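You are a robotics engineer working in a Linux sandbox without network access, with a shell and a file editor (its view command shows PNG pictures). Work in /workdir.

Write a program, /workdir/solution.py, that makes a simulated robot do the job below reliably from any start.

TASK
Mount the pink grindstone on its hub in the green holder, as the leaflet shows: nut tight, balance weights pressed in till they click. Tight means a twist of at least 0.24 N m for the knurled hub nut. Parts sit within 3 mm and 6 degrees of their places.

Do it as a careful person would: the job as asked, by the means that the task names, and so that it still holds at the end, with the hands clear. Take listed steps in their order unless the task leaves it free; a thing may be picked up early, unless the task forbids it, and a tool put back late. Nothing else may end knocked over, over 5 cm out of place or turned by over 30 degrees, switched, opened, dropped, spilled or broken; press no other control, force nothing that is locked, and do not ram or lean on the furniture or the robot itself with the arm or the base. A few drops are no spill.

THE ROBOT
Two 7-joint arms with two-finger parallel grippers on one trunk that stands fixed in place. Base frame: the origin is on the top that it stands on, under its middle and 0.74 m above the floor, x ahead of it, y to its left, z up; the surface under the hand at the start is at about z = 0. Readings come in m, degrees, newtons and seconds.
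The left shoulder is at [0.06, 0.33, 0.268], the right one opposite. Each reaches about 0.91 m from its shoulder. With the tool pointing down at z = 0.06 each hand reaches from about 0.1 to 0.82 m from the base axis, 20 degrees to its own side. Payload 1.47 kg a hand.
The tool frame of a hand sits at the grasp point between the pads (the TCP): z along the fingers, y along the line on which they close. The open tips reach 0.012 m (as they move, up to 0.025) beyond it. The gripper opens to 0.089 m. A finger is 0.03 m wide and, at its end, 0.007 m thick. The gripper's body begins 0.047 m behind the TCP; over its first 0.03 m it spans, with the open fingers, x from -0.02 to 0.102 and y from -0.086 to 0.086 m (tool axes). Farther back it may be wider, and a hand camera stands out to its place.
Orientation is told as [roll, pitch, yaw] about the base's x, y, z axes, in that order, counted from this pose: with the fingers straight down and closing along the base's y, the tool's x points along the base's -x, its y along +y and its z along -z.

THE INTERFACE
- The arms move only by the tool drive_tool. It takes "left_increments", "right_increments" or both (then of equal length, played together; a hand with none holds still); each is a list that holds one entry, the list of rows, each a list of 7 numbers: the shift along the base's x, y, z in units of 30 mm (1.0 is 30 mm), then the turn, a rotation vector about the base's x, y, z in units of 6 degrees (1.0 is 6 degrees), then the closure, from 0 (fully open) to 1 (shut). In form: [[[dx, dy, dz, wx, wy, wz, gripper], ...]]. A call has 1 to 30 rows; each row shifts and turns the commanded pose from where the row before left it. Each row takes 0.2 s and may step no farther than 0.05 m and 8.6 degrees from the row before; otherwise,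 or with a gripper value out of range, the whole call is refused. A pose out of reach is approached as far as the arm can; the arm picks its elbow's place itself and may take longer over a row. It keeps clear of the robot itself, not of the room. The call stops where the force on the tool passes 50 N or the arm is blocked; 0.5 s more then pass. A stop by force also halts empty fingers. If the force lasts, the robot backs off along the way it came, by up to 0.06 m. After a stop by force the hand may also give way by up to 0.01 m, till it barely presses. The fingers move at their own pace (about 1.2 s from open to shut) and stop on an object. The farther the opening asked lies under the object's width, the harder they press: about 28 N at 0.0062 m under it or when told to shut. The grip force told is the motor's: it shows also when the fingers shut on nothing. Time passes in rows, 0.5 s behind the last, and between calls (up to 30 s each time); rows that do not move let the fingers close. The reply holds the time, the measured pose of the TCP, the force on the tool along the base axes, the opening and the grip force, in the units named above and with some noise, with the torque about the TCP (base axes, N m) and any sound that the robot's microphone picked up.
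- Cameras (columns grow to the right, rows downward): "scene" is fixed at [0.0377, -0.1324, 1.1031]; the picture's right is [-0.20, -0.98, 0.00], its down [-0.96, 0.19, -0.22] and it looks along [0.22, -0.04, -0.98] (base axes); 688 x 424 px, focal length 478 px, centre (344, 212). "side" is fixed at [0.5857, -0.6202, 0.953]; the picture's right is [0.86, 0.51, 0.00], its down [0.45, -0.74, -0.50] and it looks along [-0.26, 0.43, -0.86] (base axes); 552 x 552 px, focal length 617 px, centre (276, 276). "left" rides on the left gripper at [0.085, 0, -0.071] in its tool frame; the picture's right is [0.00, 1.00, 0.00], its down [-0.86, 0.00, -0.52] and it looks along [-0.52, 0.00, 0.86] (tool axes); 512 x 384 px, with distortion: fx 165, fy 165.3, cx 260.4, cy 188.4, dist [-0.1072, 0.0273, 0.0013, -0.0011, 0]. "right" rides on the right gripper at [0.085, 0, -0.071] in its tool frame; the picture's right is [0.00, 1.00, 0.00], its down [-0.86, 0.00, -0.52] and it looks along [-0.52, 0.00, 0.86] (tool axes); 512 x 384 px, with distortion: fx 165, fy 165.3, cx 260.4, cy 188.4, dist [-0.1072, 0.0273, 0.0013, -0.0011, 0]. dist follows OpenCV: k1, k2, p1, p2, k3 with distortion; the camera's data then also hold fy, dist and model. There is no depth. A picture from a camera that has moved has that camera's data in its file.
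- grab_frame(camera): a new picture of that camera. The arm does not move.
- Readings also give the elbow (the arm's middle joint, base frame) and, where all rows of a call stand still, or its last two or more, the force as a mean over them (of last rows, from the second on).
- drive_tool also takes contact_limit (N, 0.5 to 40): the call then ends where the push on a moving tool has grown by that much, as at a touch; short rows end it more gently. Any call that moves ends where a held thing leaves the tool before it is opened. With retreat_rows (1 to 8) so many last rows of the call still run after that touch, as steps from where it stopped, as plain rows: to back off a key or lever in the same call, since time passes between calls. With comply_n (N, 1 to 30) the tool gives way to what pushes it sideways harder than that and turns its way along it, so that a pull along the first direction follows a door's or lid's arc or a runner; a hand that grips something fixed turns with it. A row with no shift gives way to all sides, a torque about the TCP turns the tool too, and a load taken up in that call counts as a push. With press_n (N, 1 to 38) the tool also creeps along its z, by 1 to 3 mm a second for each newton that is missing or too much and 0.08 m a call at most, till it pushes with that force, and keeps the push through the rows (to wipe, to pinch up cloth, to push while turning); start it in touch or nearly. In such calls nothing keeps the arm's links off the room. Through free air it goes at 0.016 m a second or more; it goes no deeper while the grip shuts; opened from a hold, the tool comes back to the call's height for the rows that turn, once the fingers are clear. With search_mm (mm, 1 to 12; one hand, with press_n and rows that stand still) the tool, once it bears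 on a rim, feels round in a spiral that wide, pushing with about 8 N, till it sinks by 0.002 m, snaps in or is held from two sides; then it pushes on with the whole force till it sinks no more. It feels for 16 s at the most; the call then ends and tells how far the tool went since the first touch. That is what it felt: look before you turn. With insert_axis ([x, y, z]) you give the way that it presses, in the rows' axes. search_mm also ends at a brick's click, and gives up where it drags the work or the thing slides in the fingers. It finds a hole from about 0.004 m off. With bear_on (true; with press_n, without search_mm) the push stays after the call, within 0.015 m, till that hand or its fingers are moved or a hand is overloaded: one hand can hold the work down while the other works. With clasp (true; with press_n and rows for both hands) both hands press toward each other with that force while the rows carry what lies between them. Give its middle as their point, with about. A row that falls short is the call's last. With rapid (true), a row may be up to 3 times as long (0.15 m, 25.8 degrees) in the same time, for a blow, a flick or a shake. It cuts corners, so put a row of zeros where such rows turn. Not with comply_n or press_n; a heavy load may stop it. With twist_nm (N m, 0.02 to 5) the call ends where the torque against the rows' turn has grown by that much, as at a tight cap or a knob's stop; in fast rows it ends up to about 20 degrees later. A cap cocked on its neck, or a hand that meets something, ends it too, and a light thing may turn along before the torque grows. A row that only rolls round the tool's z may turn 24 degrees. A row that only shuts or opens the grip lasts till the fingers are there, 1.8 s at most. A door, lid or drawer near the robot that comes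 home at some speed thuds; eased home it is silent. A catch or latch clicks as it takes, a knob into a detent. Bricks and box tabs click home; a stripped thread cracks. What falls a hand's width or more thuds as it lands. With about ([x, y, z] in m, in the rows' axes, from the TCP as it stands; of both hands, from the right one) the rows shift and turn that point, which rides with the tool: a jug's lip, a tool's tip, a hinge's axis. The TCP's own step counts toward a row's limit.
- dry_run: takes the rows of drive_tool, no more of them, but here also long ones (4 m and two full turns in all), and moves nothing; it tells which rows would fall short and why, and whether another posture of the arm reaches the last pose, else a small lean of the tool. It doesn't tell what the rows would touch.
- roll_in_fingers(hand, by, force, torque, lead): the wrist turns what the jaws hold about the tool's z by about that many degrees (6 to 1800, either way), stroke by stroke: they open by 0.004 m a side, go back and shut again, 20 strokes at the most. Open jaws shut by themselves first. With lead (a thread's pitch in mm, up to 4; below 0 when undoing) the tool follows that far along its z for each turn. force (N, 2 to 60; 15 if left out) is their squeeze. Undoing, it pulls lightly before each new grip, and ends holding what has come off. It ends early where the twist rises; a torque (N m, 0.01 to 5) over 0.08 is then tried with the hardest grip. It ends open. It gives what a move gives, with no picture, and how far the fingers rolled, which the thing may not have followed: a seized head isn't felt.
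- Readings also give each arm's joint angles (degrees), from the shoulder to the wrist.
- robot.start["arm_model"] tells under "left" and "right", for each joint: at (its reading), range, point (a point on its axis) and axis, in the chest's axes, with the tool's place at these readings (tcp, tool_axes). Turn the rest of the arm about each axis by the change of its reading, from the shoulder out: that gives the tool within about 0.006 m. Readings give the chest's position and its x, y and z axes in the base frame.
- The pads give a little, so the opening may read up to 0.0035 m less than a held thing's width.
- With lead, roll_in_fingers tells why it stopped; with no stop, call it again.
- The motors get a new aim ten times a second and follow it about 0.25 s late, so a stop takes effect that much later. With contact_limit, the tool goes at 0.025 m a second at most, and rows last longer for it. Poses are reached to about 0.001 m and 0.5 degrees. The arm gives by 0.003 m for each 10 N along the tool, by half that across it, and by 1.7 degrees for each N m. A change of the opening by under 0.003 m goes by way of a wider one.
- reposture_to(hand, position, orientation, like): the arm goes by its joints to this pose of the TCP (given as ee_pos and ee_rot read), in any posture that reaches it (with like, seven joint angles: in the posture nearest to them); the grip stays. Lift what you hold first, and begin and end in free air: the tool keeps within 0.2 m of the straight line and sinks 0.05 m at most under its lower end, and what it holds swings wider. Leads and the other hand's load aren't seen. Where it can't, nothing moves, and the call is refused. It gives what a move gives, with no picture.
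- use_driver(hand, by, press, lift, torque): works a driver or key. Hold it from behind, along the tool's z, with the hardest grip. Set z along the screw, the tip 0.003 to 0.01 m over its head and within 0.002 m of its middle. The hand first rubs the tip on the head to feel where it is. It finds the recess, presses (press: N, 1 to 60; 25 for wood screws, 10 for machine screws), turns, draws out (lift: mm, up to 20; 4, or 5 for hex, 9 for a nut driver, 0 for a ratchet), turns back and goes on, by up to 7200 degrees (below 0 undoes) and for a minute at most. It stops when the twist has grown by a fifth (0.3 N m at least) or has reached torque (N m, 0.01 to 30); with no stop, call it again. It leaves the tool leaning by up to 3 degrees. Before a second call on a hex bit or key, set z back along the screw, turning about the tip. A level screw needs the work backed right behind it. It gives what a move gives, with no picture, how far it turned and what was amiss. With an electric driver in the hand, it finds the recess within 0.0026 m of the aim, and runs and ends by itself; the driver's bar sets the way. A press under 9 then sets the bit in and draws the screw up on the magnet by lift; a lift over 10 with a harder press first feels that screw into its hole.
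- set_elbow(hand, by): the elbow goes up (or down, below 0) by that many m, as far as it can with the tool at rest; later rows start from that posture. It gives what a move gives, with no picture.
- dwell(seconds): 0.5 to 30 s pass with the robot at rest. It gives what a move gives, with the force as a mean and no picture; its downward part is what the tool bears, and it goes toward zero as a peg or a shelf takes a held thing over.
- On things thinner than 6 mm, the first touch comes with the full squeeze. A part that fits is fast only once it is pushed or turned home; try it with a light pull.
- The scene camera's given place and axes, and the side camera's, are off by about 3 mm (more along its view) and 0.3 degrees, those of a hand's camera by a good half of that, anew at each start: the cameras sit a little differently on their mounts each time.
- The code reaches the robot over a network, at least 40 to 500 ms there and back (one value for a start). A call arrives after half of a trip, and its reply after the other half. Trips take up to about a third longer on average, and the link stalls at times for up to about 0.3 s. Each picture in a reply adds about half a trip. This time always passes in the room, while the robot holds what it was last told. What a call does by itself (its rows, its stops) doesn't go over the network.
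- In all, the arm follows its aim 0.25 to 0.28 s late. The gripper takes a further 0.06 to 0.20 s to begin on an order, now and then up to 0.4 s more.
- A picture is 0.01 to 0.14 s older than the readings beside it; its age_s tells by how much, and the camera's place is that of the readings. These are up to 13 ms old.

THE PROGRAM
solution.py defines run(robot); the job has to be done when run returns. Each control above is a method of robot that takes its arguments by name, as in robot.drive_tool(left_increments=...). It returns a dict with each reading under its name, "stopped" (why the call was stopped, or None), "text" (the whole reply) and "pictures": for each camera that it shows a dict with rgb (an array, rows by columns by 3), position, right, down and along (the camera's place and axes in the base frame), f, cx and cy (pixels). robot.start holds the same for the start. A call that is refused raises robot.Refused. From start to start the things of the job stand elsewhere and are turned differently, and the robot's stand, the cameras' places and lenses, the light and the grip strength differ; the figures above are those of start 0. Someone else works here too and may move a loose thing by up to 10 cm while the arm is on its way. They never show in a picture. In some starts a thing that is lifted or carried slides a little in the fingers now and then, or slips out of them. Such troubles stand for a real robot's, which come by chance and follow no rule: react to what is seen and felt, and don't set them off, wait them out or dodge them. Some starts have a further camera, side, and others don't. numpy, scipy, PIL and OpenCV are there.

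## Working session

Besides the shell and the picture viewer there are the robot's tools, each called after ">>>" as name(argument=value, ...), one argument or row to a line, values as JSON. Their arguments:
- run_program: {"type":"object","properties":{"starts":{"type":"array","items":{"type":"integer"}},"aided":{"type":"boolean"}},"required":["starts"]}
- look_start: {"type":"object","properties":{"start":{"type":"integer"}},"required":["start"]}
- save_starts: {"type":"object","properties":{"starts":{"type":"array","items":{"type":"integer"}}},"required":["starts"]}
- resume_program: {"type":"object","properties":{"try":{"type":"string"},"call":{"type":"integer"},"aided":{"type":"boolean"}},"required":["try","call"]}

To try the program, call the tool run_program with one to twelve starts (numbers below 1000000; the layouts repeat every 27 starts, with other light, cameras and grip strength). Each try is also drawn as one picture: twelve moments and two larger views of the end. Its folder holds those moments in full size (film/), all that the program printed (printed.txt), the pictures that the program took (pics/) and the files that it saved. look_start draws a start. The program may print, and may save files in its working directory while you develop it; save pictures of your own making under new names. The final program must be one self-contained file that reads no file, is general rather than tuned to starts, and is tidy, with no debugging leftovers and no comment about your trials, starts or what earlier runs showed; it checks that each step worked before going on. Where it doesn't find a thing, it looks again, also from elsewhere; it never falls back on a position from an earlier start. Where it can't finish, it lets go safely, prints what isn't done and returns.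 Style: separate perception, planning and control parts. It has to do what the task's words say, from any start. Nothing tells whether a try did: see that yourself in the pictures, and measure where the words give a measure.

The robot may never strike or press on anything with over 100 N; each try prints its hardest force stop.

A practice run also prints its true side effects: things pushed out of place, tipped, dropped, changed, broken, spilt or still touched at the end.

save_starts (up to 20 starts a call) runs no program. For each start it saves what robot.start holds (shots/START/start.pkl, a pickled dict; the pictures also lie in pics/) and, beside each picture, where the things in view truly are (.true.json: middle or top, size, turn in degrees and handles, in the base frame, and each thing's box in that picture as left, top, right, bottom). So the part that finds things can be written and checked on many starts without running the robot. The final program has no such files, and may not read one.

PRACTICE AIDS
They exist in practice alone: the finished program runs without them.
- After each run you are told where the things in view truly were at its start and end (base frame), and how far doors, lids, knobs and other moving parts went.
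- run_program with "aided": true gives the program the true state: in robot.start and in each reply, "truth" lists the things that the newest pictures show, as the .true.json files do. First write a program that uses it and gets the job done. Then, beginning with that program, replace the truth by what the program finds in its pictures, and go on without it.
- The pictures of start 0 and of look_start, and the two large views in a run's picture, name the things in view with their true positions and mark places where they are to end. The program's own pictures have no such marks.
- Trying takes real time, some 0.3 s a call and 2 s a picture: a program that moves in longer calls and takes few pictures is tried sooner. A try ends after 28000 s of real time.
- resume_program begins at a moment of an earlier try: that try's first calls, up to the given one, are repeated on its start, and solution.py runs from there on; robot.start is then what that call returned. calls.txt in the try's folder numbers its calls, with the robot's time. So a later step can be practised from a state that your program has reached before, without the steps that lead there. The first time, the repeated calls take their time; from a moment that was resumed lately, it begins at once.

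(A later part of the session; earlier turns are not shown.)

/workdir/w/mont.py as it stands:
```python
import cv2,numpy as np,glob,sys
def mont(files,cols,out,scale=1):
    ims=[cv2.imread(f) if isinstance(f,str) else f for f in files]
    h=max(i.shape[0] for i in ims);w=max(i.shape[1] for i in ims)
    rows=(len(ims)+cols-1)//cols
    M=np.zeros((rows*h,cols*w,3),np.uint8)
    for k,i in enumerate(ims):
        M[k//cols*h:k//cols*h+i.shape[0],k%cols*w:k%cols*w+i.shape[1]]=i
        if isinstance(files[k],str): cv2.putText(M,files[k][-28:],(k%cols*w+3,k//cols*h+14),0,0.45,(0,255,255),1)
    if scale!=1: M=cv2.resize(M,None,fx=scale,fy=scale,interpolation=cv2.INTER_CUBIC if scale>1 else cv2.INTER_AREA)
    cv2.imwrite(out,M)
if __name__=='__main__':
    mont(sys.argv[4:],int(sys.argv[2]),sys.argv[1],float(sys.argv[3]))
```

View /workdir/w/a.png

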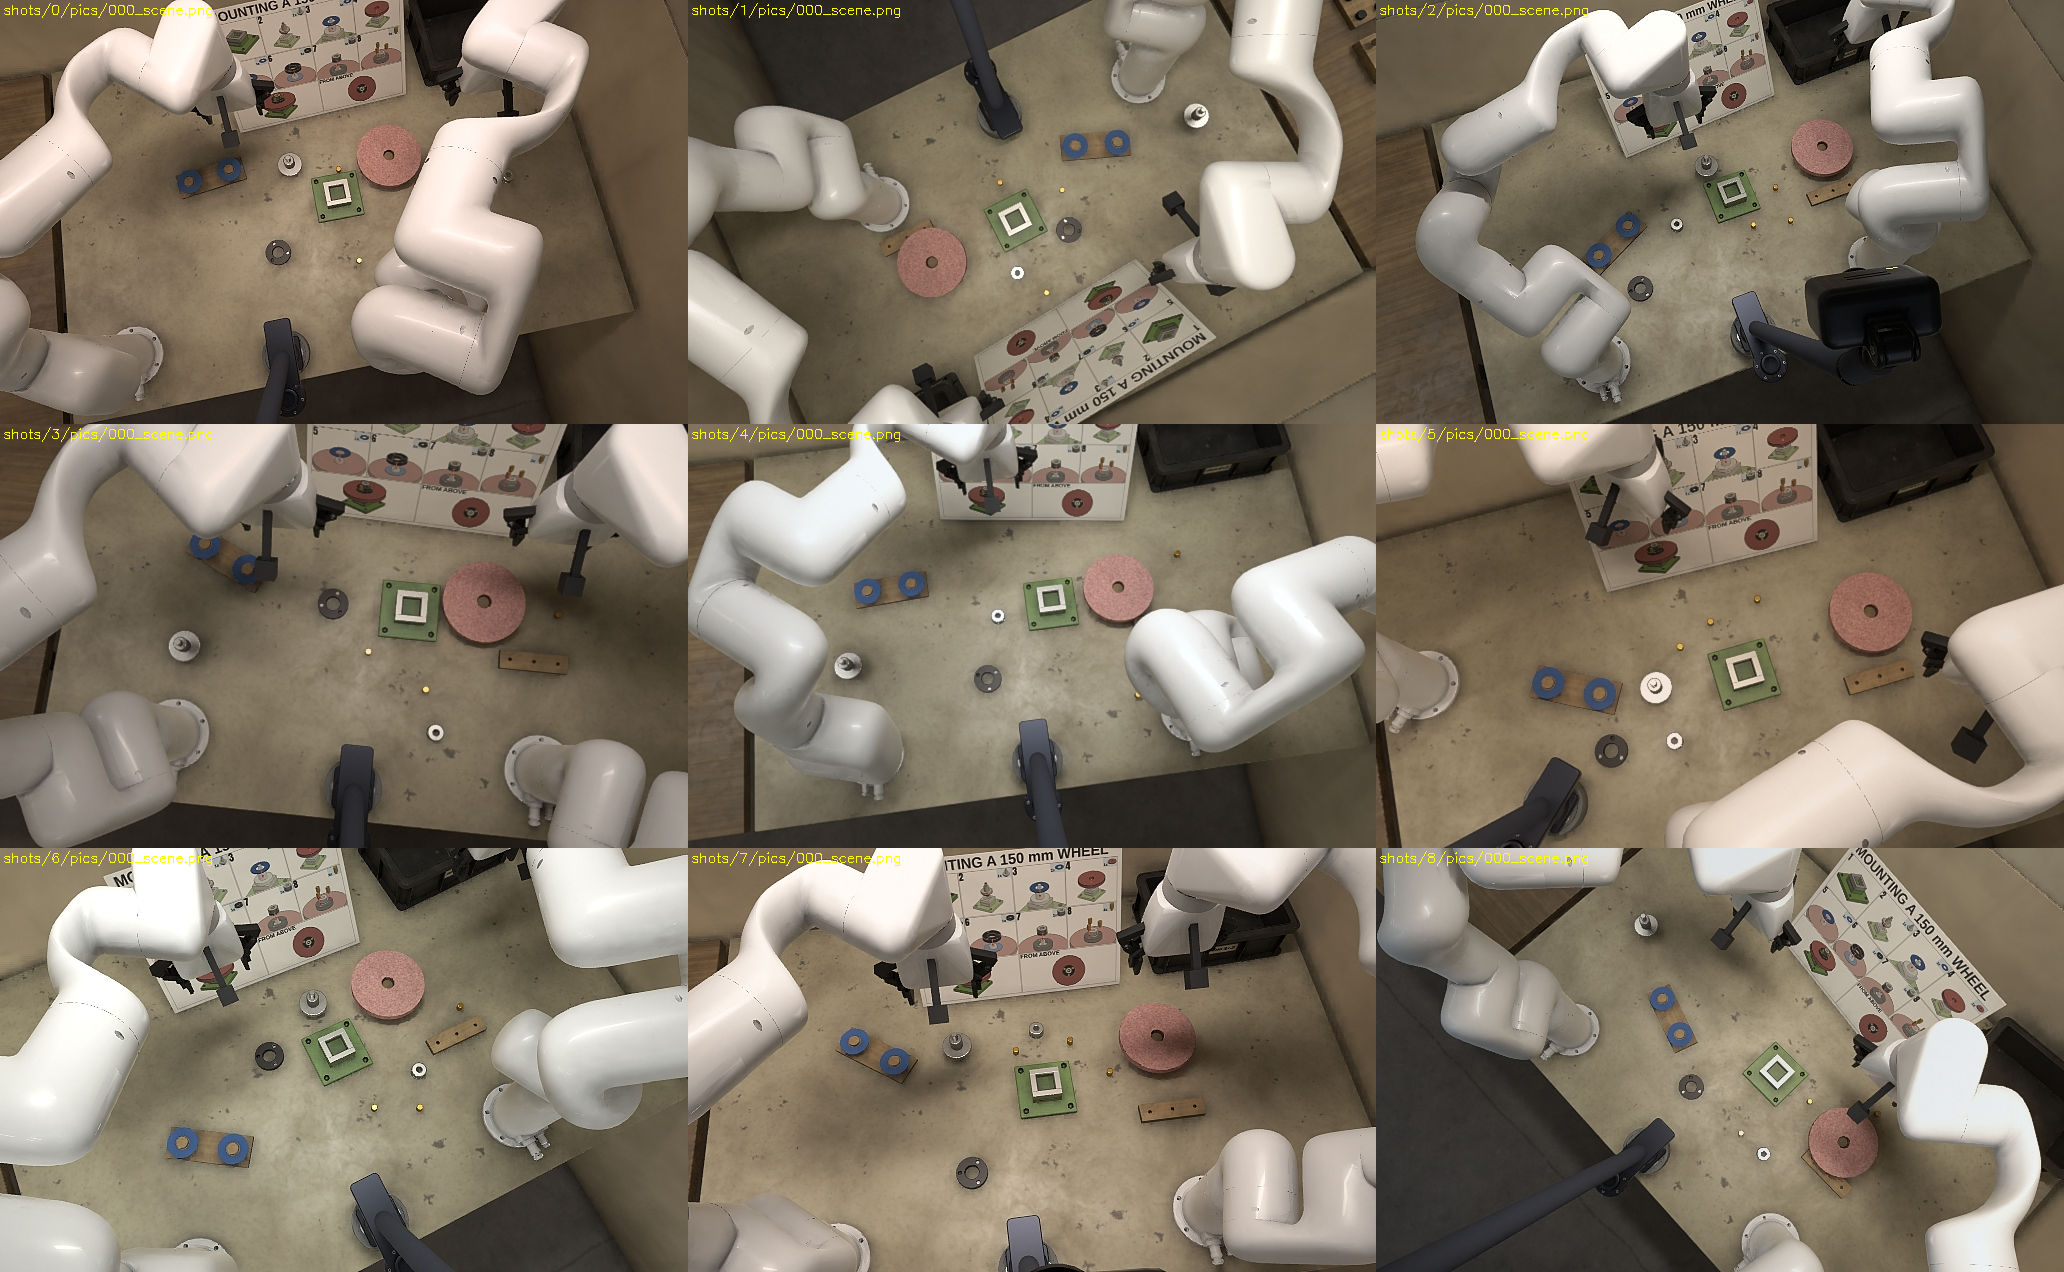

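View /workdir/w/b.png

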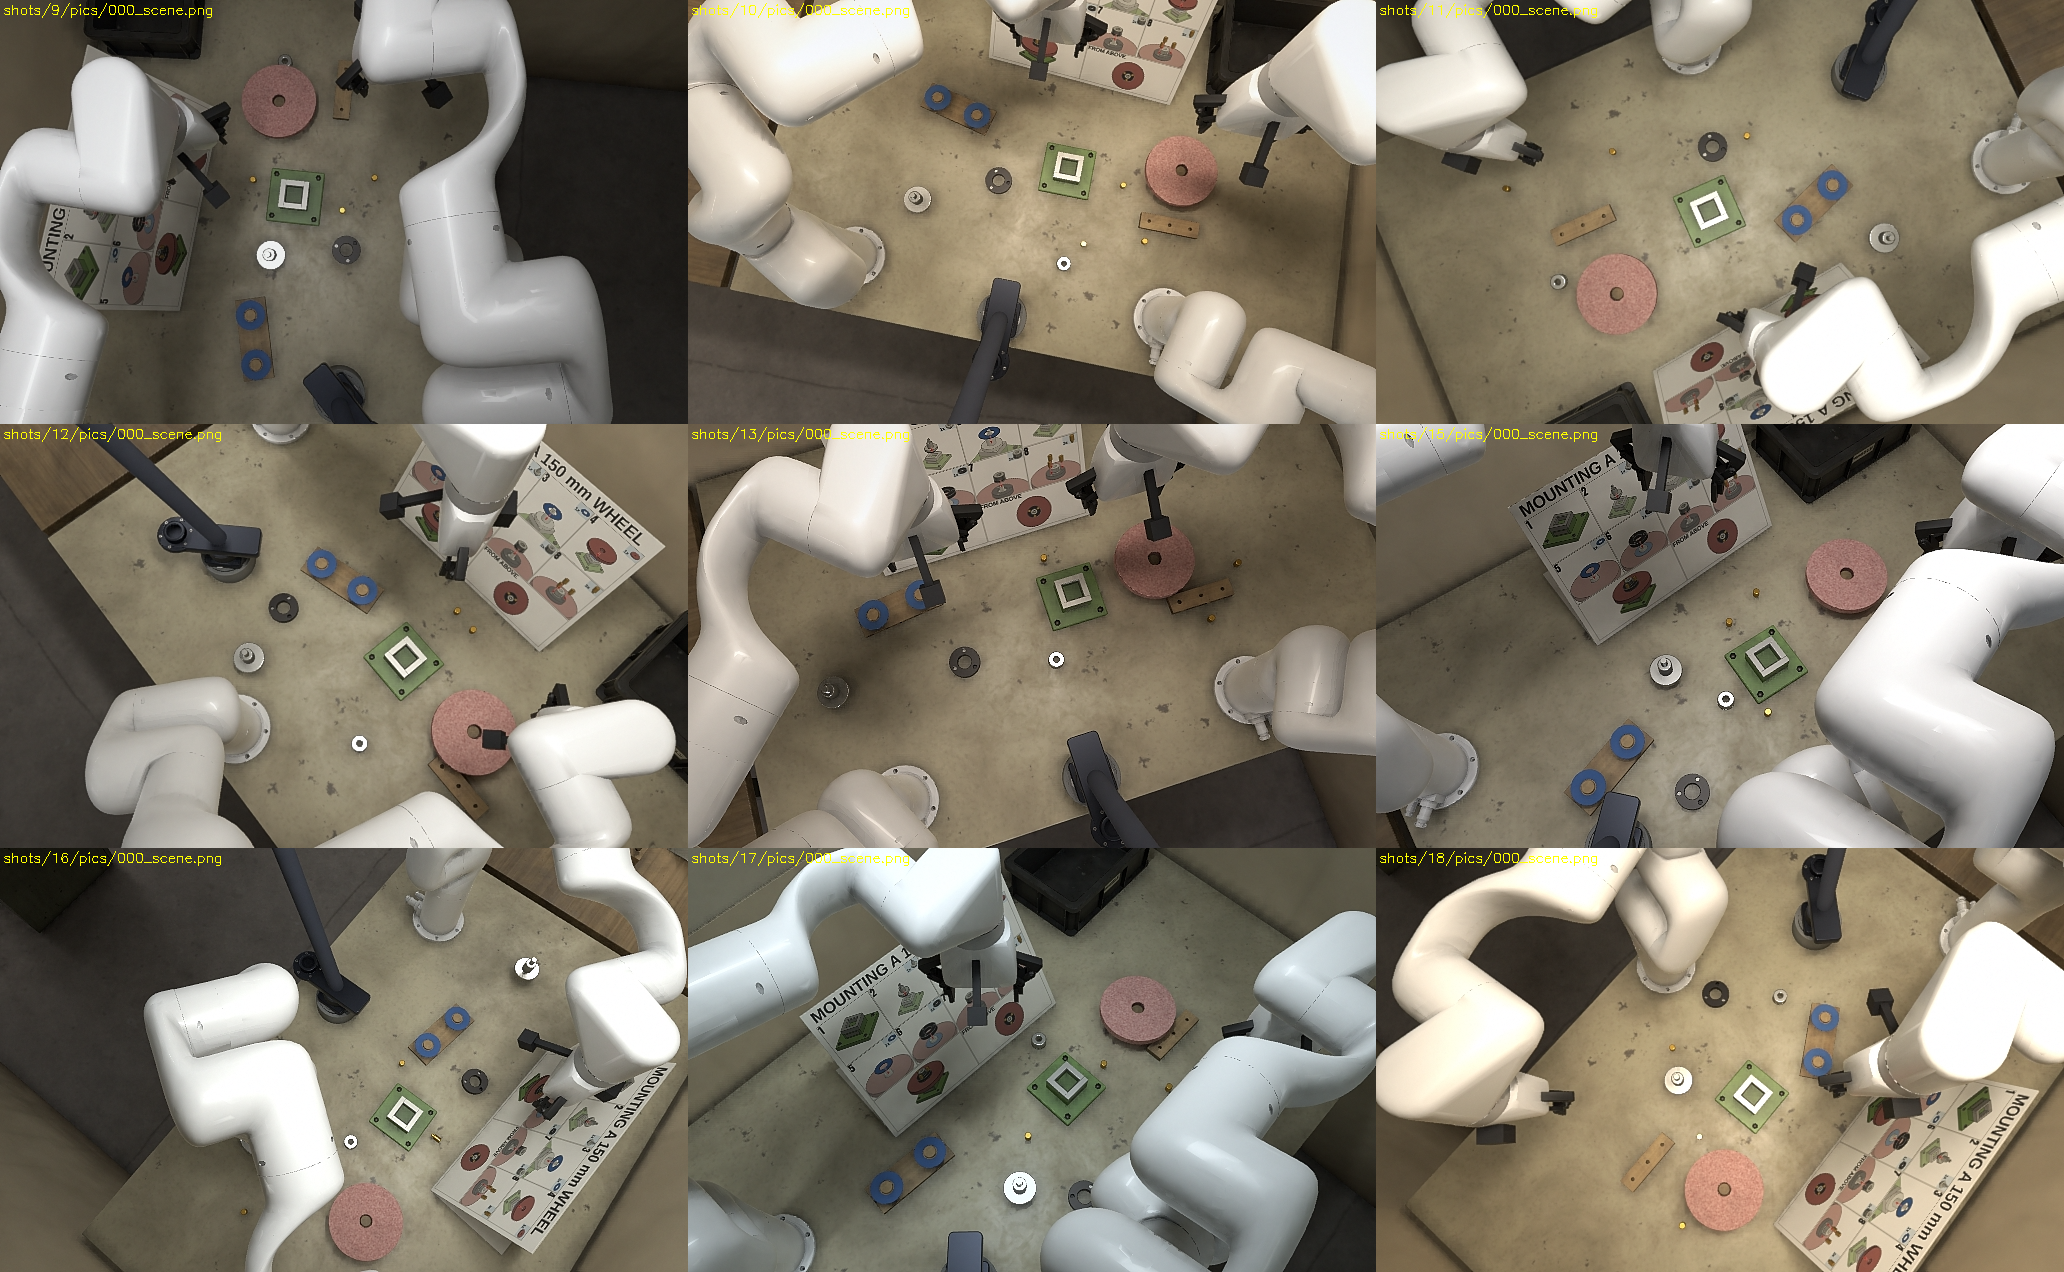

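```bash
cd /workdir; python3 w/mont.py w/c.png 4 0.9 shots/{0,1,2,3,4,5,6,7,8,9,10,11}/pics/000_side.png; ls shots/*/pics/000_side.png | wc -l
python3 - <<'E'
import json,glob,pickle
for s in range(27):
    try: d=pickle.load(open(f'shots/{s}/start.pkl','rb'))
    except: continue
    P=d['pictures']
    print(s,d['left_ee_pos'],d['right_ee_pos'],d['chest position'],[(c,P[c]['position'].round(2).tolist(),P[c]['f'],P[c]['rgb'].shape[:2]) for c in ('scene','side')],P['left']['f'],P['left']['rgb'].shape)
E
```

```text
25
0 [0.4627, -0.0056, 0.2678] [0.3817, -0.4377, 0.3398] [0.0001, 0.0001, 0.268] [('scene', [0.04, -0.13, 1.1], 477.8, (424, 688)), ('side', [0.59, -0.62, 0.95], 616.8, (552, 552))] 165.0 (384, 512, 3)
1 [0.4372, 0.1516, 0.2713] [0.4969, -0.3025, 0.2655] [-0.0001, -0.0001, 0.268] [('scene', [0.32, -0.08, 1.08], 472.4, (424, 688)), ('side', [-0.19, 0.45, 0.89], 528.4, (552, 552))] 165.0 (384, 512, 3)
2 [0.3906, 0.0277, 0.3228] [0.4278, -0.3868, 0.3292] [0.0001, 0.0, 0.268] [('scene', [-0.17, 0.15, 1.3], 581.4, (424, 688)), ('side', [-0.27, 0.36, 0.74], 628.5, (552, 552))] 165.0 (384, 512, 3)
3 [0.3671, 0.1365, 0.3147] [0.3942, -0.2424, 0.2805] [0.0001, -0.0001, 0.268] [('scene', [0.08, 0.02, 1.08], 578.3, (424, 688)), ('side', [-0.12, -0.53, 0.82], 713.7, (552, 552))] 165.0 (384, 512, 3)
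4 [0.4901, 0.02, 0.2657] [0.1977, -0.5894, 0.2838] [-0.0001, 0.0002, 0.2679] [('scene', [-0.04, 0.01, 1.15], 546.4, (424, 688)), ('side', [0.35, 0.78, 0.68], 505.3, (552, 552))] 165.0 (384, 512, 3)
5 [0.458, 0.0657, 0.2569] [0.4073, -0.4409, 0.3581] [0.0002, -0.0, 0.268] [('scene', [0.15, -0.24, 1.06], 582.5, (424, 688)), ('side', [-0.19, 0.22, 0.78], 587.5, (552, 552))] 165.0 (384, 512, 3)
6 [0.4565, 0.0778, 0.2581] [0.4371, -0.4045, 0.2853] [0.0001, -0.0001, 0.2678] [('scene', [-0.0, 0.08, 1.02], 536.2, (424, 688)), ('side', [0.54, -0.23, 1.36], 758.3, (552, 552))] 165.0 (384, 512, 3)
7 [0.3831, 0.08, 0.3137] [0.3816, -0.2615, 0.3318] [-0.0002, 0.0001, 0.268] [('scene', [-0.11, 0.01, 1.06], 582.5, (424, 688)), ('side', [0.03, 0.77, 0.63], 692.8, (552, 552))] 165.0 (384, 512, 3)
8 [0.4447, 0.1281, 0.2875] [0.4083, -0.2175, 0.254] [-0.0001, -0.0, 0.2679] [('scene', [0.12, -0.1, 1.06], 463.5, (424, 688)), ('side', [-0.38, -0.53, 1.11], 758.3, (552, 552))] 165.0 (384, 512, 3)
9 [0.454, -0.0902, 0.2986] [0.3684, -0.3875, 0.34] [0.0, 0.0001, 0.2681] [('scene', [0.18, -0.16, 1.05], 510.7, (424, 688)), ('side', [0.22, -0.95, 0.66], 687.0, (552, 552))] 165.0 (384, 512, 3)
10 [0.4629, 0.0037, 0.3016] [0.3545, -0.2974, 0.3539] [0.0001, -0.0002, 0.2679] [('scene', [0.06, -0.04, 1.05], 492.0, (424, 688)), ('side', [0.3, 0.71, 0.61], 650.2, (552, 552))] 165.0 (384, 512, 3)
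11 [0.4983, -0.0128, 0.2736] [0.3833, -0.4879, 0.2621] [-0.0, 0.0, 0.268] [('scene', [0.4, -0.13, 1.09], 557.7, (424, 688)), ('side', [-0.87, -0.01, 0.58], 758.3, (552, 552))] 165.0 (384, 512, 3)
12 [0.3872, -0.0596, 0.3163] [0.5494, -0.3303, 0.2162] [0.0, -0.0001, 0.2679] [('scene', [0.27, -0.4, 1.04], 556.1, (424, 688)), ('side', [-0.36, 0.07, 0.67], 470.3, (552, 552))] 165.0 (384, 512, 3)
13 [0.3642, 0.1439, 0.3472] [0.3658, -0.1401, 0.3337] [0.0, 0.0001, 0.268] [('scene', [0.05, 0.09, 1.08], 582.5, (424, 688)), ('side', [0.15, 0.76, 0.71], 590.6, (552, 552))] 165.0 (384, 512, 3)
15 [0.4627, -0.0143, 0.3475] [0.4101, -0.402, 0.3402] [-0.0, 0.0001, 0.2681] [('scene', [-0.02, -0.17, 0.99], 582.1, (424, 688)), ('side', [-1.06, -0.1, 1.08], 758.3, (552, 552))] 165.0 (384, 512, 3)
16 [0.4619, 0.0323, 0.2528] [0.4174, -0.4864, 0.274] [-0.0001, -0.0001, 0.268] [('scene', [0.29, -0.34, 1.09], 494.2, (424, 688)), ('side', [-0.25, -0.06, 1.43], 647.4, (552, 552))] 165.0 (384, 512, 3)
17 [0.39, -0.0366, 0.3061] [0.3001, -0.4561, 0.2678] [0.0, 0.0, 0.2679] [('scene', [-0.08, -0.1, 1.04], 582.5, (424, 688)), ('side', [-0.78, 0.13, 0.86], 758.3, (552, 552))] 165.0 (384, 512, 3)
18 [0.3904, -0.0319, 0.3364] [0.3789, -0.517, 0.3075] [0.0, 0.0, 0.268] [('scene', [0.47, -0.25, 1.02], 494.7, (424, 688)), ('side', [-0.3, 0.12, 0.68], 482.2, (552, 552))] 165.0 (384, 512, 3)
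19 [0.492, -0.0219, 0.3278] [0.4333, -0.471, 0.3267] [-0.0001, -0.0001, 0.2679] [('scene', [0.47, -0.03, 1.06], 506.7, (424, 688)), ('side', [-0.92, -0.27, 0.83], 641.8, (552, 552))] 165.0 (384, 512, 3)
20 [0.4625, -0.0203, 0.286] [0.4336, -0.33, 0.2857] [-0.0, 0.0, 0.2679] [('scene', [-0.19, -0.21, 1.05], 470.3, (424, 688)), ('side', [-0.91, -0.03, 1.49], 758.3, (552, 552))] 165.0 (384, 512, 3)
21 [0.3816, 0.0881, 0.2984] [0.3571, -0.1606, 0.3398] [-0.0001, 0.0, 0.2678] [('scene', [0.0, -0.26, 0.99], 582.3, (424, 688)), ('side', [0.59, 0.98, 0.84], 758.3, (552, 552))] 165.0 (384, 512, 3)
22 [0.3872, 0.0593, 0.2922] [0.4447, -0.4135, 0.2553] [-0.0, 0.0, 0.2679] [('scene', [-0.08, -0.04, 1.02], 473.2, (424, 688)), ('side', [0.59, 0.56, 1.14], 758.3, (552, 552))] 165.0 (384, 512, 3)
23 [0.5015, -0.0078, 0.3084] [0.3695, -0.5234, 0.3289] [-0.0, -0.0002, 0.2681] [('scene', [0.09, -0.22, 1.08], 582.5, (424, 688)), ('side', [0.86, -0.35, 0.91], 602.5, (552, 552))] 165.0 (384, 512, 3)
24 [0.4626, -0.0167, 0.2927] [0.4176, -0.4859, 0.26] [0.0001, -0.0001, 0.2682] [('scene', [-0.05, 0.0, 1.13], 561.6, (424, 688)), ('side', [0.42, 1.0, 0.92], 758.3, (552, 552))] 165.0 (384, 512, 3)
26 [0.5155, -0.0124, 0.2966] [0.4338, -0.3299, 0.2963] [-0.0, -0.0001, 0.2681] [('scene', [0.18, -0.3, 1.08], 553.0, (424, 688)), ('side', [-0.4, 0.12, 0.67], 728.5, (552, 552))] 165.0 (384, 512, 3)
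```

View /workdir/w/c.png

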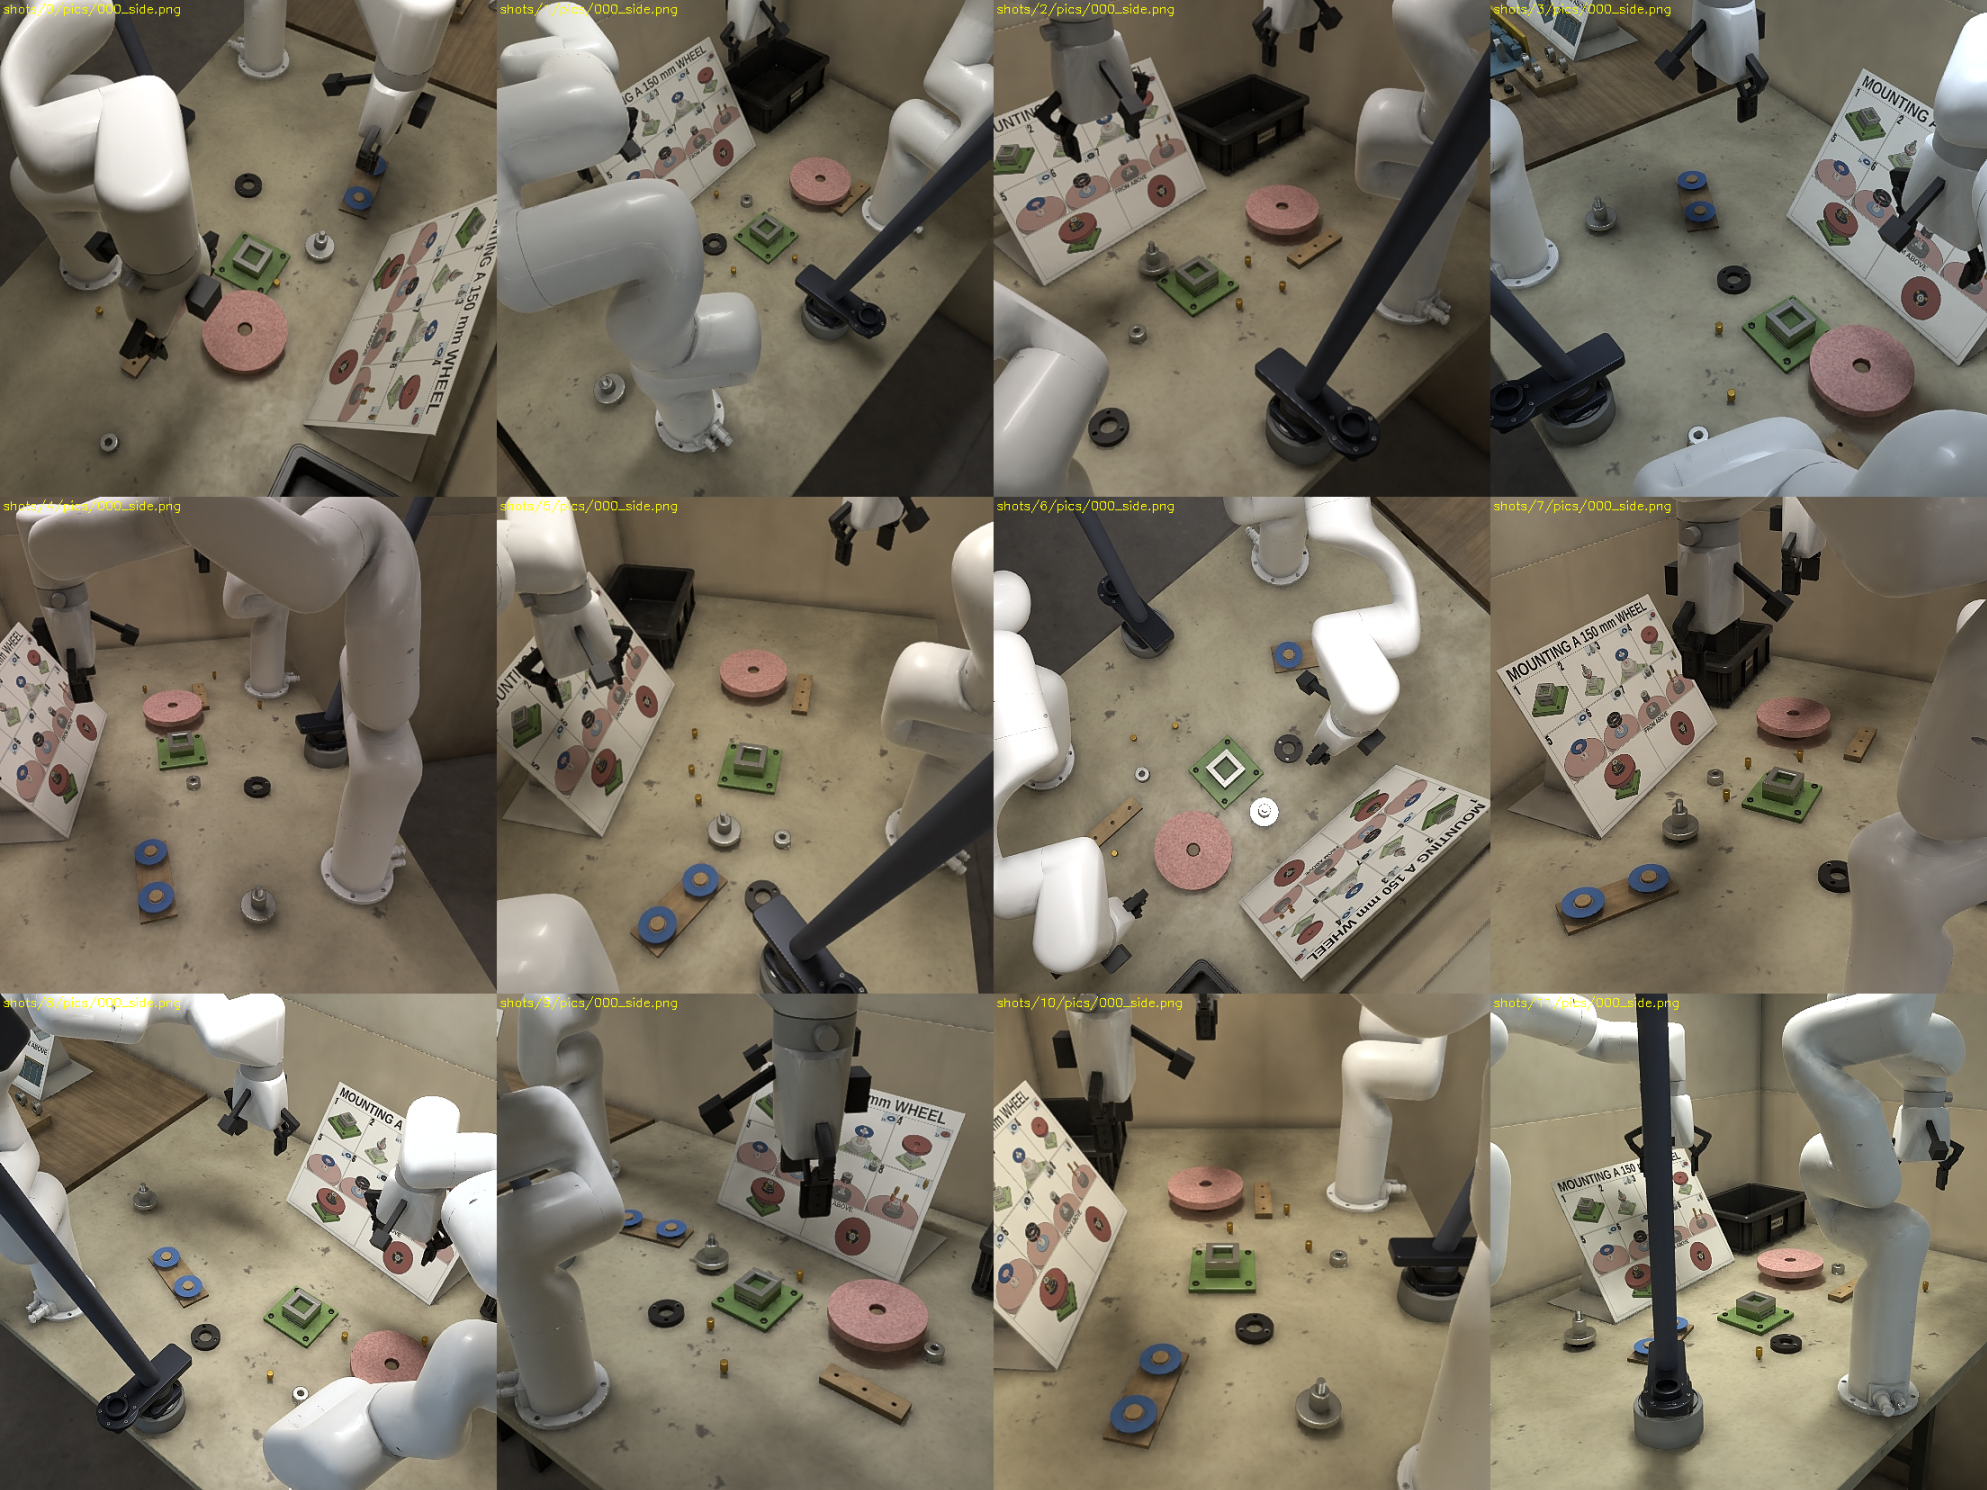

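```bash
cd /workdir; cat > w/lib0.py <<'E'
import numpy as np, cv2, pickle
from scipy.spatial.transform import Rotation as Rot
R0=np.diag([-1.,1,-1])
def rpy(r,p,y): return Rot.from_euler('xyz',[r,p,y],degrees=True).as_matrix()@R0
class B:
    def __init__(s,robot):
        s.r=robot; s.s=robot.start; s.g={'left':0.,'right':0.}; s.n=0; s.truth=robot.start.get('truth')
    def pos(s,h): return np.array(s.s[h+'_ee_pos'])
    def rot(s,h): return rpy(*s.s[h+'_ee_rot'])
    def up(s,o,h=None,say=True):
        s.s=o
        if say and h:
            print(h,'t',o['time_s'],o[h+'_ee_pos'],o[h+'_ee_rot'],'F',o[h+'_contact_force'],'M',o[h+'_moment'],'w',o[h+'_gripper_width'],o[h+'_gripper_force'],'q',o[h+'_joint angles'],'STOP' if o['stopped'] else '',o['stopped'] or '')
            for l in o['text'].split('\n'):
                if not l.startswith(('left_','right_','chest','time_s')): print('   >',l)
        return o
    def rows(s,h,p,R,step=0.04,astep=8):
        p0=s.pos(h);Rc=s.rot(h)
        d=np.array(p)-p0
        w=Rot.from_matrix(R@Rc.T).as_rotvec(degrees=True) if R is not None else np.zeros(3)
        n=int(max(1,np.ceil(np.linalg.norm(d)/step),np.ceil(np.linalg.norm(w)/astep)))
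        return [[*(d/n/0.03),*(w/n/6),s.g[h]] for i in range(n)]
    def move(s,h,p,R=None,g=None,step=0.04,astep=8,**kw):
        if g is not None: s.g[h]=g
        rows=s.rows(h,p,R,step,astep)
        for i in range(0,len(rows),30):
            o=s.up(s.r.drive_tool(**{h+'_increments':[[list(map(float,r)) for r in rows[i:i+30]]]},**kw),h)
            if o['stopped']: break
        return o
    def grip(s,h,g,n=1,**kw):
        s.g[h]=g
        return s.up(s.r.drive_tool(**{h+'_increments':[[[0,0,0,0,0,0,float(g)]]*n]},**kw),h)
    def pic(s,c,name=None):
        o=s.r.grab_frame(camera=c); p=o['pictures'][c]
        name=name or f'p{s.n:02d}'; s.n+=1
        cv2.imwrite(f'{name}_{c}.png',p['rgb'][:,:,::-1]); pickle.dump((p,{k:v for k,v in o.items() if k!='pictures'}),open(f'{name}_{c}.pkl','wb'))
        return p
CAM=np.array([0.085,0,-0.071]); CAX=np.array([-0.5166,0,0.8562])
def campose(target,dist,R):
    return np.array(target)-R@CAX*dist-R@CAM
E
cat > w/e1.py <<'E'
def run(robot):
    b=B(robot)
    print(robot.start.keys()); print(robot.start.get('truth'))
    o=b.move('left',[0.35,0.3,0.3],rpy(0,0,0))
    print(o.keys(), o['pictures'].keys()); print(o['text'])
    R=rpy(0,-23,3)
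    c=np.array([0.64,-0.178,0.133]); up=np.array([0.589,0,0.808])
    b.move('right',campose(c+up*0.07,0.27,R),R); b.pic('right','leaf')
    for i,(u,y) in enumerate([(0.12,0.1),(0.12,-0.1),(0.03,-0.13),(0.03,0.1),(-0.04,0.1),(-0.04,-0.09)]):
        b.move('right',campose(c+up*u+[-0.05*y,y,0],0.15,R),R); b.pic('right',f'leaf{i}')
    b.move('right',[0.35,-0.5,0.3],rpy(0,0,0))
    b.pic('scene');b.pic('side')
E
cat w/lib0.py w/e1.py > solution.py
```

```text
(no output)
```

>>> run_program(
  starts=[0],
  aided=true,
)

```text
start 0: the program ran to its end; ended at 20 s after 18 calls; force stops 0; side effects: none; picture: runs/003_start0/film.png
truly, at the start (base frame, m): wheel hub middle [0.425, -0.079, 0.035], turned 134.0 degrees; blue card blotter middle [0.428, 0.16, 0.021], turned -83.0 degrees; pink grindstone middle [0.395, -0.31, 0.038], turned -81.0 degrees; blue card blotter middle [0.441, 0.065, 0.021], turned -83.0 degrees; outer flange middle [0.225, -0.016, 0.006], turned 105.0 degrees; knurled hub nut middle [0.301, -0.582, 0.01], turned 59.0 degrees; brass balance weight middle [0.17, -0.195, 0.012], turned 155.0 degrees; brass balance weight middle [0.141, -0.408, 0.012], turned 80.0 degrees; brass balance weight middle [0.392, -0.19, 0.012], turned -22.0 degrees; blotter board middle [0.434, 0.112, 0.013], turned -83.0 degrees; leaflet middle [0.64, -0.178, 0.133], turned -87.0 degrees; wheel rest middle [0.395, -0.31, 0.019], turned -81.0 degrees; weight block middle [0.255, -0.41, 0.007], turned -90.0 degrees; black crate middle [0.67, -0.585, 0.052], turned -87.0 degrees
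truly, at the end (base frame, m): wheel hub middle [0.425, -0.079, 0.035], turned 134.0 degrees; blue card blotter middle [0.428, 0.16, 0.021], turned -83.0 degrees; pink grindstone middle [0.395, -0.31, 0.038], turned -81.0 degrees; blue card blotter middle [0.441, 0.065, 0.021], turned -83.0 degrees; outer flange middle [0.225, -0.016, 0.006], turned 105.0 degrees; knurled hub nut middle [0.301, -0.582, 0.01], turned 59.0 degrees; brass balance weight middle [0.17, -0.195, 0.012], turned 155.0 degrees; brass balance weight middle [0.141, -0.408, 0.012], turned 80.0 degrees; brass balance weight middle [0.392, -0.19, 0.012], turned -22.0 degrees; weight block middle [0.255, -0.41, 0.007], turned -90.0 degrees; wheel rest middle [0.395, -0.31, 0.019], turned -81.0 degrees; blotter board middle [0.434, 0.112, 0.013], turned -83.0 degrees; black crate middle [0.67, -0.585, 0.052], turned -87.0 degrees
0.01, -0.03, 0.01]
left_gripper_width: 0.0886
left_gripper_force: 0.1
left_joint angles: [16.7, -37.5, -8.0, 137.5, -4.9, 79.8, -168.7]
left_elbow: [-0.0703, 0.376, 0.5325]
right_ee_pos: [0.3816, -0.4377, 0.3398]
right_ee_rot: [0.0, 0.0, 0.0]
right_contact_force: [-0.3, 0.0, -0.2]
right_moment: [-0.02, -0.03, -0.02]
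right_gripper_width: 0.0889
right_gripper_force: 0.1
right_joint angles: [-60.3, -32.9, 30.6, 123.7, 16.1, 85.6, 144.8]
right_elbow: [0.026, -0.2107, 0.5402]
left joints allow a turn about the tool's z of: [90.0, -360.0]
chest position: [0.0001, 0.0001, 0.268]
chest axes: [[1.0, 0.0, 0.0], [0.0, 1.0, 0.0], [0.0, 0.0, 1.0]]
right t 6.1 [0.5683, -0.184, 0.3164] [0.2, -22.8, 2.8] F [-0.1, 0.8, -0.7] M [-0.01, 0.0, -0.02] w 0.0889 0.0 q [-69.5, -35.0, 72.1, 115.3, 39.1, 56.7, 166.8]  
   > right joints allow a turn about the tool's z of: [20.0, -360.0]
right t 8.0 [0.6903, -0.0794, 0.2862] [0.0, -23.1, 3.0] F [-0.3, 0.1, 0.5] M [-0.01, 0.01, 0.01] w 0.0889 0.1 q [-107.7, -47.6, 104.7, 80.9, 47.5, 62.5, 175.4]  
   > right joints allow a turn about the tool's z of: [0.0, -360.0]
right t 9.8 [0.7017, -0.2782, 0.283] [0.2, -23.1, 3.1] F [0.2, 0.6, -0.3] M [-0.03, -0.01, 0.0] w 0.0889 0.1 q [-118.2, -39.0, 103.5, 93.0, 48.9, 58.2, 153.5]  
   > right joints allow a turn about the tool's z of: [30.0, -350.0]
right t 11.2 [0.6492, -0.3105, 0.2153] [-0.1, -22.9, 3.0] F [-0.3, 0.2, -1.0] M [-0.04, -0.02, -0.03] w 0.0889 0.1 q [-108.8, -35.7, 100.0, 112.3, 53.0, 46.6, 144.5]  
   > right joints allow a turn about the tool's z of: [40.0, -350.0]
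right t 13.4 [0.6367, -0.0802, 0.2124] [-0.3, -22.8, 3.0] F [0.1, 0.2, -0.3] M [0.0, 0.02, 0.01] w 0.0889 0.1 q [-93.5, -47.7, 101.7, 101.2, 52.0, 51.2, 171.5]  
   > right joints allow a turn about the tool's z of: [10.0, -360.0]
right t 15.4 [0.5958, -0.0775, 0.157] [0.3, -23.2, 2.9] F [0.5, -0.3, 0.2] M [0.0, 0.03, 0.0] w 0.0889 0.1 q [-86.2, -46.7, 104.0, 113.4, 56.7, 41.5, 169.0]  
   > right joints allow a turn about the tool's z of: [10.0, -360.0]
right t 17.1 [0.6064, -0.2672, 0.1572] [-0.1, -23.0, 3.4] F [-0.4, -0.8, -0.1] M [-0.04, 0.05, -0.05] w 0.0889 0.0 q [-98.5, -35.0, 101.4, 124.1, 58.3, 36.4, 143.9]  
   > right joints allow a turn about the tool's z of: [40.0, -360.0]
right t 19.9 [0.3467, -0.4996, 0.2987] [-0.2, -0.2, -0.2] F [-0.6, -0.2, -0.5] M [-0.01, 0.0, -0.02] w 0.0889 0.0 q [-81.1, -38.7, 37.7, 131.2, 22.8, 81.7, 126.8]  
   > right joints allow a turn about the tool's z of: [100.0, -360.0]
```

```bash
cd /workdir; ls -R runs/003_start0 | head -80; head -c 4500 runs/003_start0/printed.txt; cat runs/003_start0/calls.txt
```

```text
runs/003_start0:
calls.txt
film
film.png
leaf0_right.pkl
leaf0_right.png
leaf1_right.pkl
leaf1_right.png
leaf2_right.pkl
leaf2_right.png
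leaf3_right.pkl
leaf3_right.png
leaf4_right.pkl
leaf4_right.png
leaf5_right.pkl
leaf5_right.png
leaf_right.pkl
leaf_right.png
p07_scene.pkl
p07_scene.png
p08_side.pkl
p08_side.png
pics
printed.txt
solution.py

runs/003_start0/film:
00_0s.png
01_0s.png
02_6s.png
03_6s.png
04_11s.png
05_11s.png
06_17s.png
07_17s.png
08_20s.png
09_20s.png
10_20s.png
11_20s.png

runs/003_start0/pics:
000_left.json
000_left.png
000_right.json
000_right.png
000_scene.json
000_scene.png
000_side.json
000_side.png
004_right.json
004_right.png
006_right.json
006_right.png
008_right.json
008_right.png
011_right.json
011_right.png
013_right.json
013_right.png
015_right.json
015_right.png
018_right.json
018_right.png
020_scene.json
020_scene.png
021_side.json
021_side.png
dict_keys(['stopped', 'text', 'time_s', 'left_ee_pos', 'left_ee_rot', 'left_contact_force', 'left_moment', 'left_gripper_width', 'left_gripper_force', 'left_joint angles', 'left_elbow', 'right_ee_pos', 'right_ee_rot', 'right_contact_force', 'right_moment', 'right_gripper_width', 'right_gripper_force', 'right_joint angles', 'right_elbow', 'chest position', 'chest axes', 'truth', 'pictures', 'arm_model'])
[{'name': 'wheel hub', 'centre': [0.425, -0.079, 0.035], 'size': [0.058, 0.058, 0.069], 'yaw': 134.0, 'tilt': 0, 'foot_top_z': [0.0, 0.069]}, {'name': 'blue card blotter', 'centre': [0.428, 0.16, 0.021], 'size': [0.058, 0.058, 0.002], 'yaw': -83.0, 'tilt': 0, 'foot_top_z': [0.02, 0.022]}, {'name': 'pink grindstone', 'centre': [0.395, -0.31, 0.038], 'size': [0.15, 0.15, 0.016], 'yaw': -81.0, 'tilt': 0, 'foot_top_z': [0.03, 0.046]}, {'name': 'blue card blotter', 'centre': [0.441, 0.065, 0.021], 'size': [0.058, 0.058, 0.002], 'yaw': -83.0, 'tilt': 0, 'foot_top_z': [0.02, 0.022]}, {'name': 'outer flange', 'centre': [0.225, -0.016, 0.006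], 'size': [0.058, 0.058, 0.012], 'yaw': 105.0, 'tilt': 0, 'foot_top_z': [0.0, 0.012]}, {'name': 'knurled hub nut', 'centre': [0.301, -0.582, 0.01], 'size': [0.03, 0.03, 0.019], 'yaw': 59.0, 'tilt': 0, 'foot_top_z': [0.0, 0.019]}, {'name': 'brass balance weight', 'centre': [0.17, -0.195, 0.012], 'size': [0.012, 0.012, 0.023], 'yaw': 155.0, 'tilt': 0, 'foot_top_z': [0.0, 0.023]}, {'name': 'brass balance weight', 'centre': [0.141, -0.408, 0.012], 'size': [0.012, 0.012, 0.023], 'yaw': 80.0, 'tilt': 0, 'foot_top_z': [0.0, 0.023]}, {'name': 'brass balance weight', 'centre': [0.392, -0.19, 0.012], 'size': [0.012, 0.012, 0.023], 'yaw': -22.0, 'tilt': 0, 'foot_top_z': [0.0, 0.023]}, {'name': 'blotter board', 'centre': [0.434, 0.112, 0.013], 'size': [0.16, 0.06, 0.025], 'yaw': -83.0, 'tilt': 0, 'foot_top_z': [0.0, 0.025]}, {'name': 'leaflet', 'centre': [0.64, -0.178, 0.133], 'size': [0.42, 0.193, 0.265], 'yaw': -87.0, 'tilt': 0, 'foot_top_z': [0.0, 0.265]}, {'name': 'wheel rest', 'centre': [0.395, -0.31, 0.019], 'size': [0.068, 0.068, 0.037], 'yaw': -81.0, 'tilt': 0, 'foot_top_z': [0.0, 0.037]}, {'name': 'weight block', 'centre': [0.255, -0.41, 0.007], 'size': [0.125, 0.034, 0.014], 'yaw': -90.0, 'tilt': 0, 'foot_top_z': [0.0, 0.014]}, {'name': 'black crate', 'centre': [0.67, -0.585, 0.052], 'size': [0.3, 0.205, 0.103], 'yaw': -87.0, 'tilt': 0, 'foot_top_z': [0.0, 0.103]}]
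left t 3.1 [0.3505, 0.2997, 0.3004] [0.0, 0.0, 0.0] F [-0.4, -0.3, 0.4] M [-0.01, -0.03, 0.01] w 0.0886 0.1 q [16.7, -37.5, -8.0, 137.5, -4.9, 79.8, -168.7]  
   > left joints allow a turn about the tool's z of: [90.0, -360.0]
dict_keys(['stopped', 'text', 'time_s', 'left_ee_pos', 'left_ee_rot', 'left_contact_force', 'left_moment', 'left_gripper_width', 'left_gripper_force', 'left_joint angles', 'left_elbow', 'right_ee_pos', 'right_ee_rot', 'right_contact_force', 'right_moment', 'right_gripper_width', 'right_gripper_force', 'right_joint angles', 'right_elbow', "left joints allow a turn about the tool's z of", 'chest position', 'chest axes', 'truth', 'pictures']) dict_keys([])
time_s: 3.1
left_ee_pos: [0.3505, 0.2997, 0.3004]
left_ee_rot: [0.0, 0.0, 0.0]
left_contact_force: [-0.4, -0.3, 0.4]
left_moment: [-0.01, -0.03, 0.01]
left_gripper_width: 0.0886
left_gripper_force: 0.1
left_joint angles: [16.7, -37.5, -8.0, 137.5, -4.9, 79.8, -168.7]
left_elbow: [-0.0703, 0.376, 0.5325]
right_ee_pos: [0.3816, -0.4377, 0.3398]
right_ee_rot: [0.0, 0.0, 0.0]
right_contact_force: [-0.3, 0.0, -0.2]
right_moment: [-0.02, -0.03, -0.02]
right_gripper_width: 0.0889
right_gripper_force: 0.1
right_joint angles: [-60.3, -32.9, 30.6, 123.7, 16.1, 85.6, 144.8]
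right_elbow: [0.026, -0.2107, 0.5402]
left joints allow a turn about the tool's z of: [90.0, -360.0]
chest position: [0.0001, 0.0001, 0.268]
chest axes: [[1.0, 0.0, 0.0], [0.0, 1.0, 0.0], [0.0, 0.0, 1.0]]
right t 6.1 [0.5683, -0.184, 0.3164] [0.2, -22.8, 2.8] F [-0.1, 0.8, -0.7] M [-0.01, 0.0, -0.02] w 0.0889 0.0 q [-69.5, -35.0, 72.1, 115.3, 39.1, 56.7, 166.8]  
   > right joints allow a turn about the tool's z of: [20.0, -360.0]
right t 8.0 [0.6903, -0.0794, 0.2862] [0.0, -23.1, 3.0] F [-0.3, 0.1, 0.5] M [-0.01, 0.01, 0.01] w 0.0889 0.1 q [-107.7, -47.6, 104.7, 80.9, 47.5, 62.5, 175.4]  
   > right joints allow a turn about the tool's z of: [0.0, -360.0]
right t 9.8 [0.7017, -0.2782, 0.283] [0.2, -23.1, 3.1] F [0.2, 0.6, -0.3] M [-0.03, -0.01, 0.0] w 0.0889 0.1 q [-118.2, -39.0, 103.5, 93.0, 48.9, 1 3.1 s drive_tool
2 6.1 s drive_tool
3 6.2 s grab_frame
4 8.0 s drive_tool
5 8.1 s grab_frame
6 9.8 s drive_tool
7 9.9 s grab_frame
8 11.2 s drive_tool
9 11.3 s grab_frame
10 13.4 s drive_tool
11 13.5 s grab_frame
12 15.4 s drive_tool
13 15.5 s grab_frame
14 17.1 s drive_tool
15 17.3 s grab_frame
16 19.9 s drive_tool
17 20.0 s grab_frame
18 20.2 s grab_frame
```

```bash
cd /workdir; python3 - <<'E'
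import cv2,sys
sys.path.insert(0,'w')
from mont import mont
ims=[cv2.rotate(cv2.imread(f'runs/003_start0/leaf{i}_right.png'),cv2.ROTATE_180)[80:] for i in ['',0,1,2,3,4,5]]
mont([ims[i] for i in (1,2,4,3,5,6)],2,'w/a.png',1.9)
E
```

```text
(no output)
```

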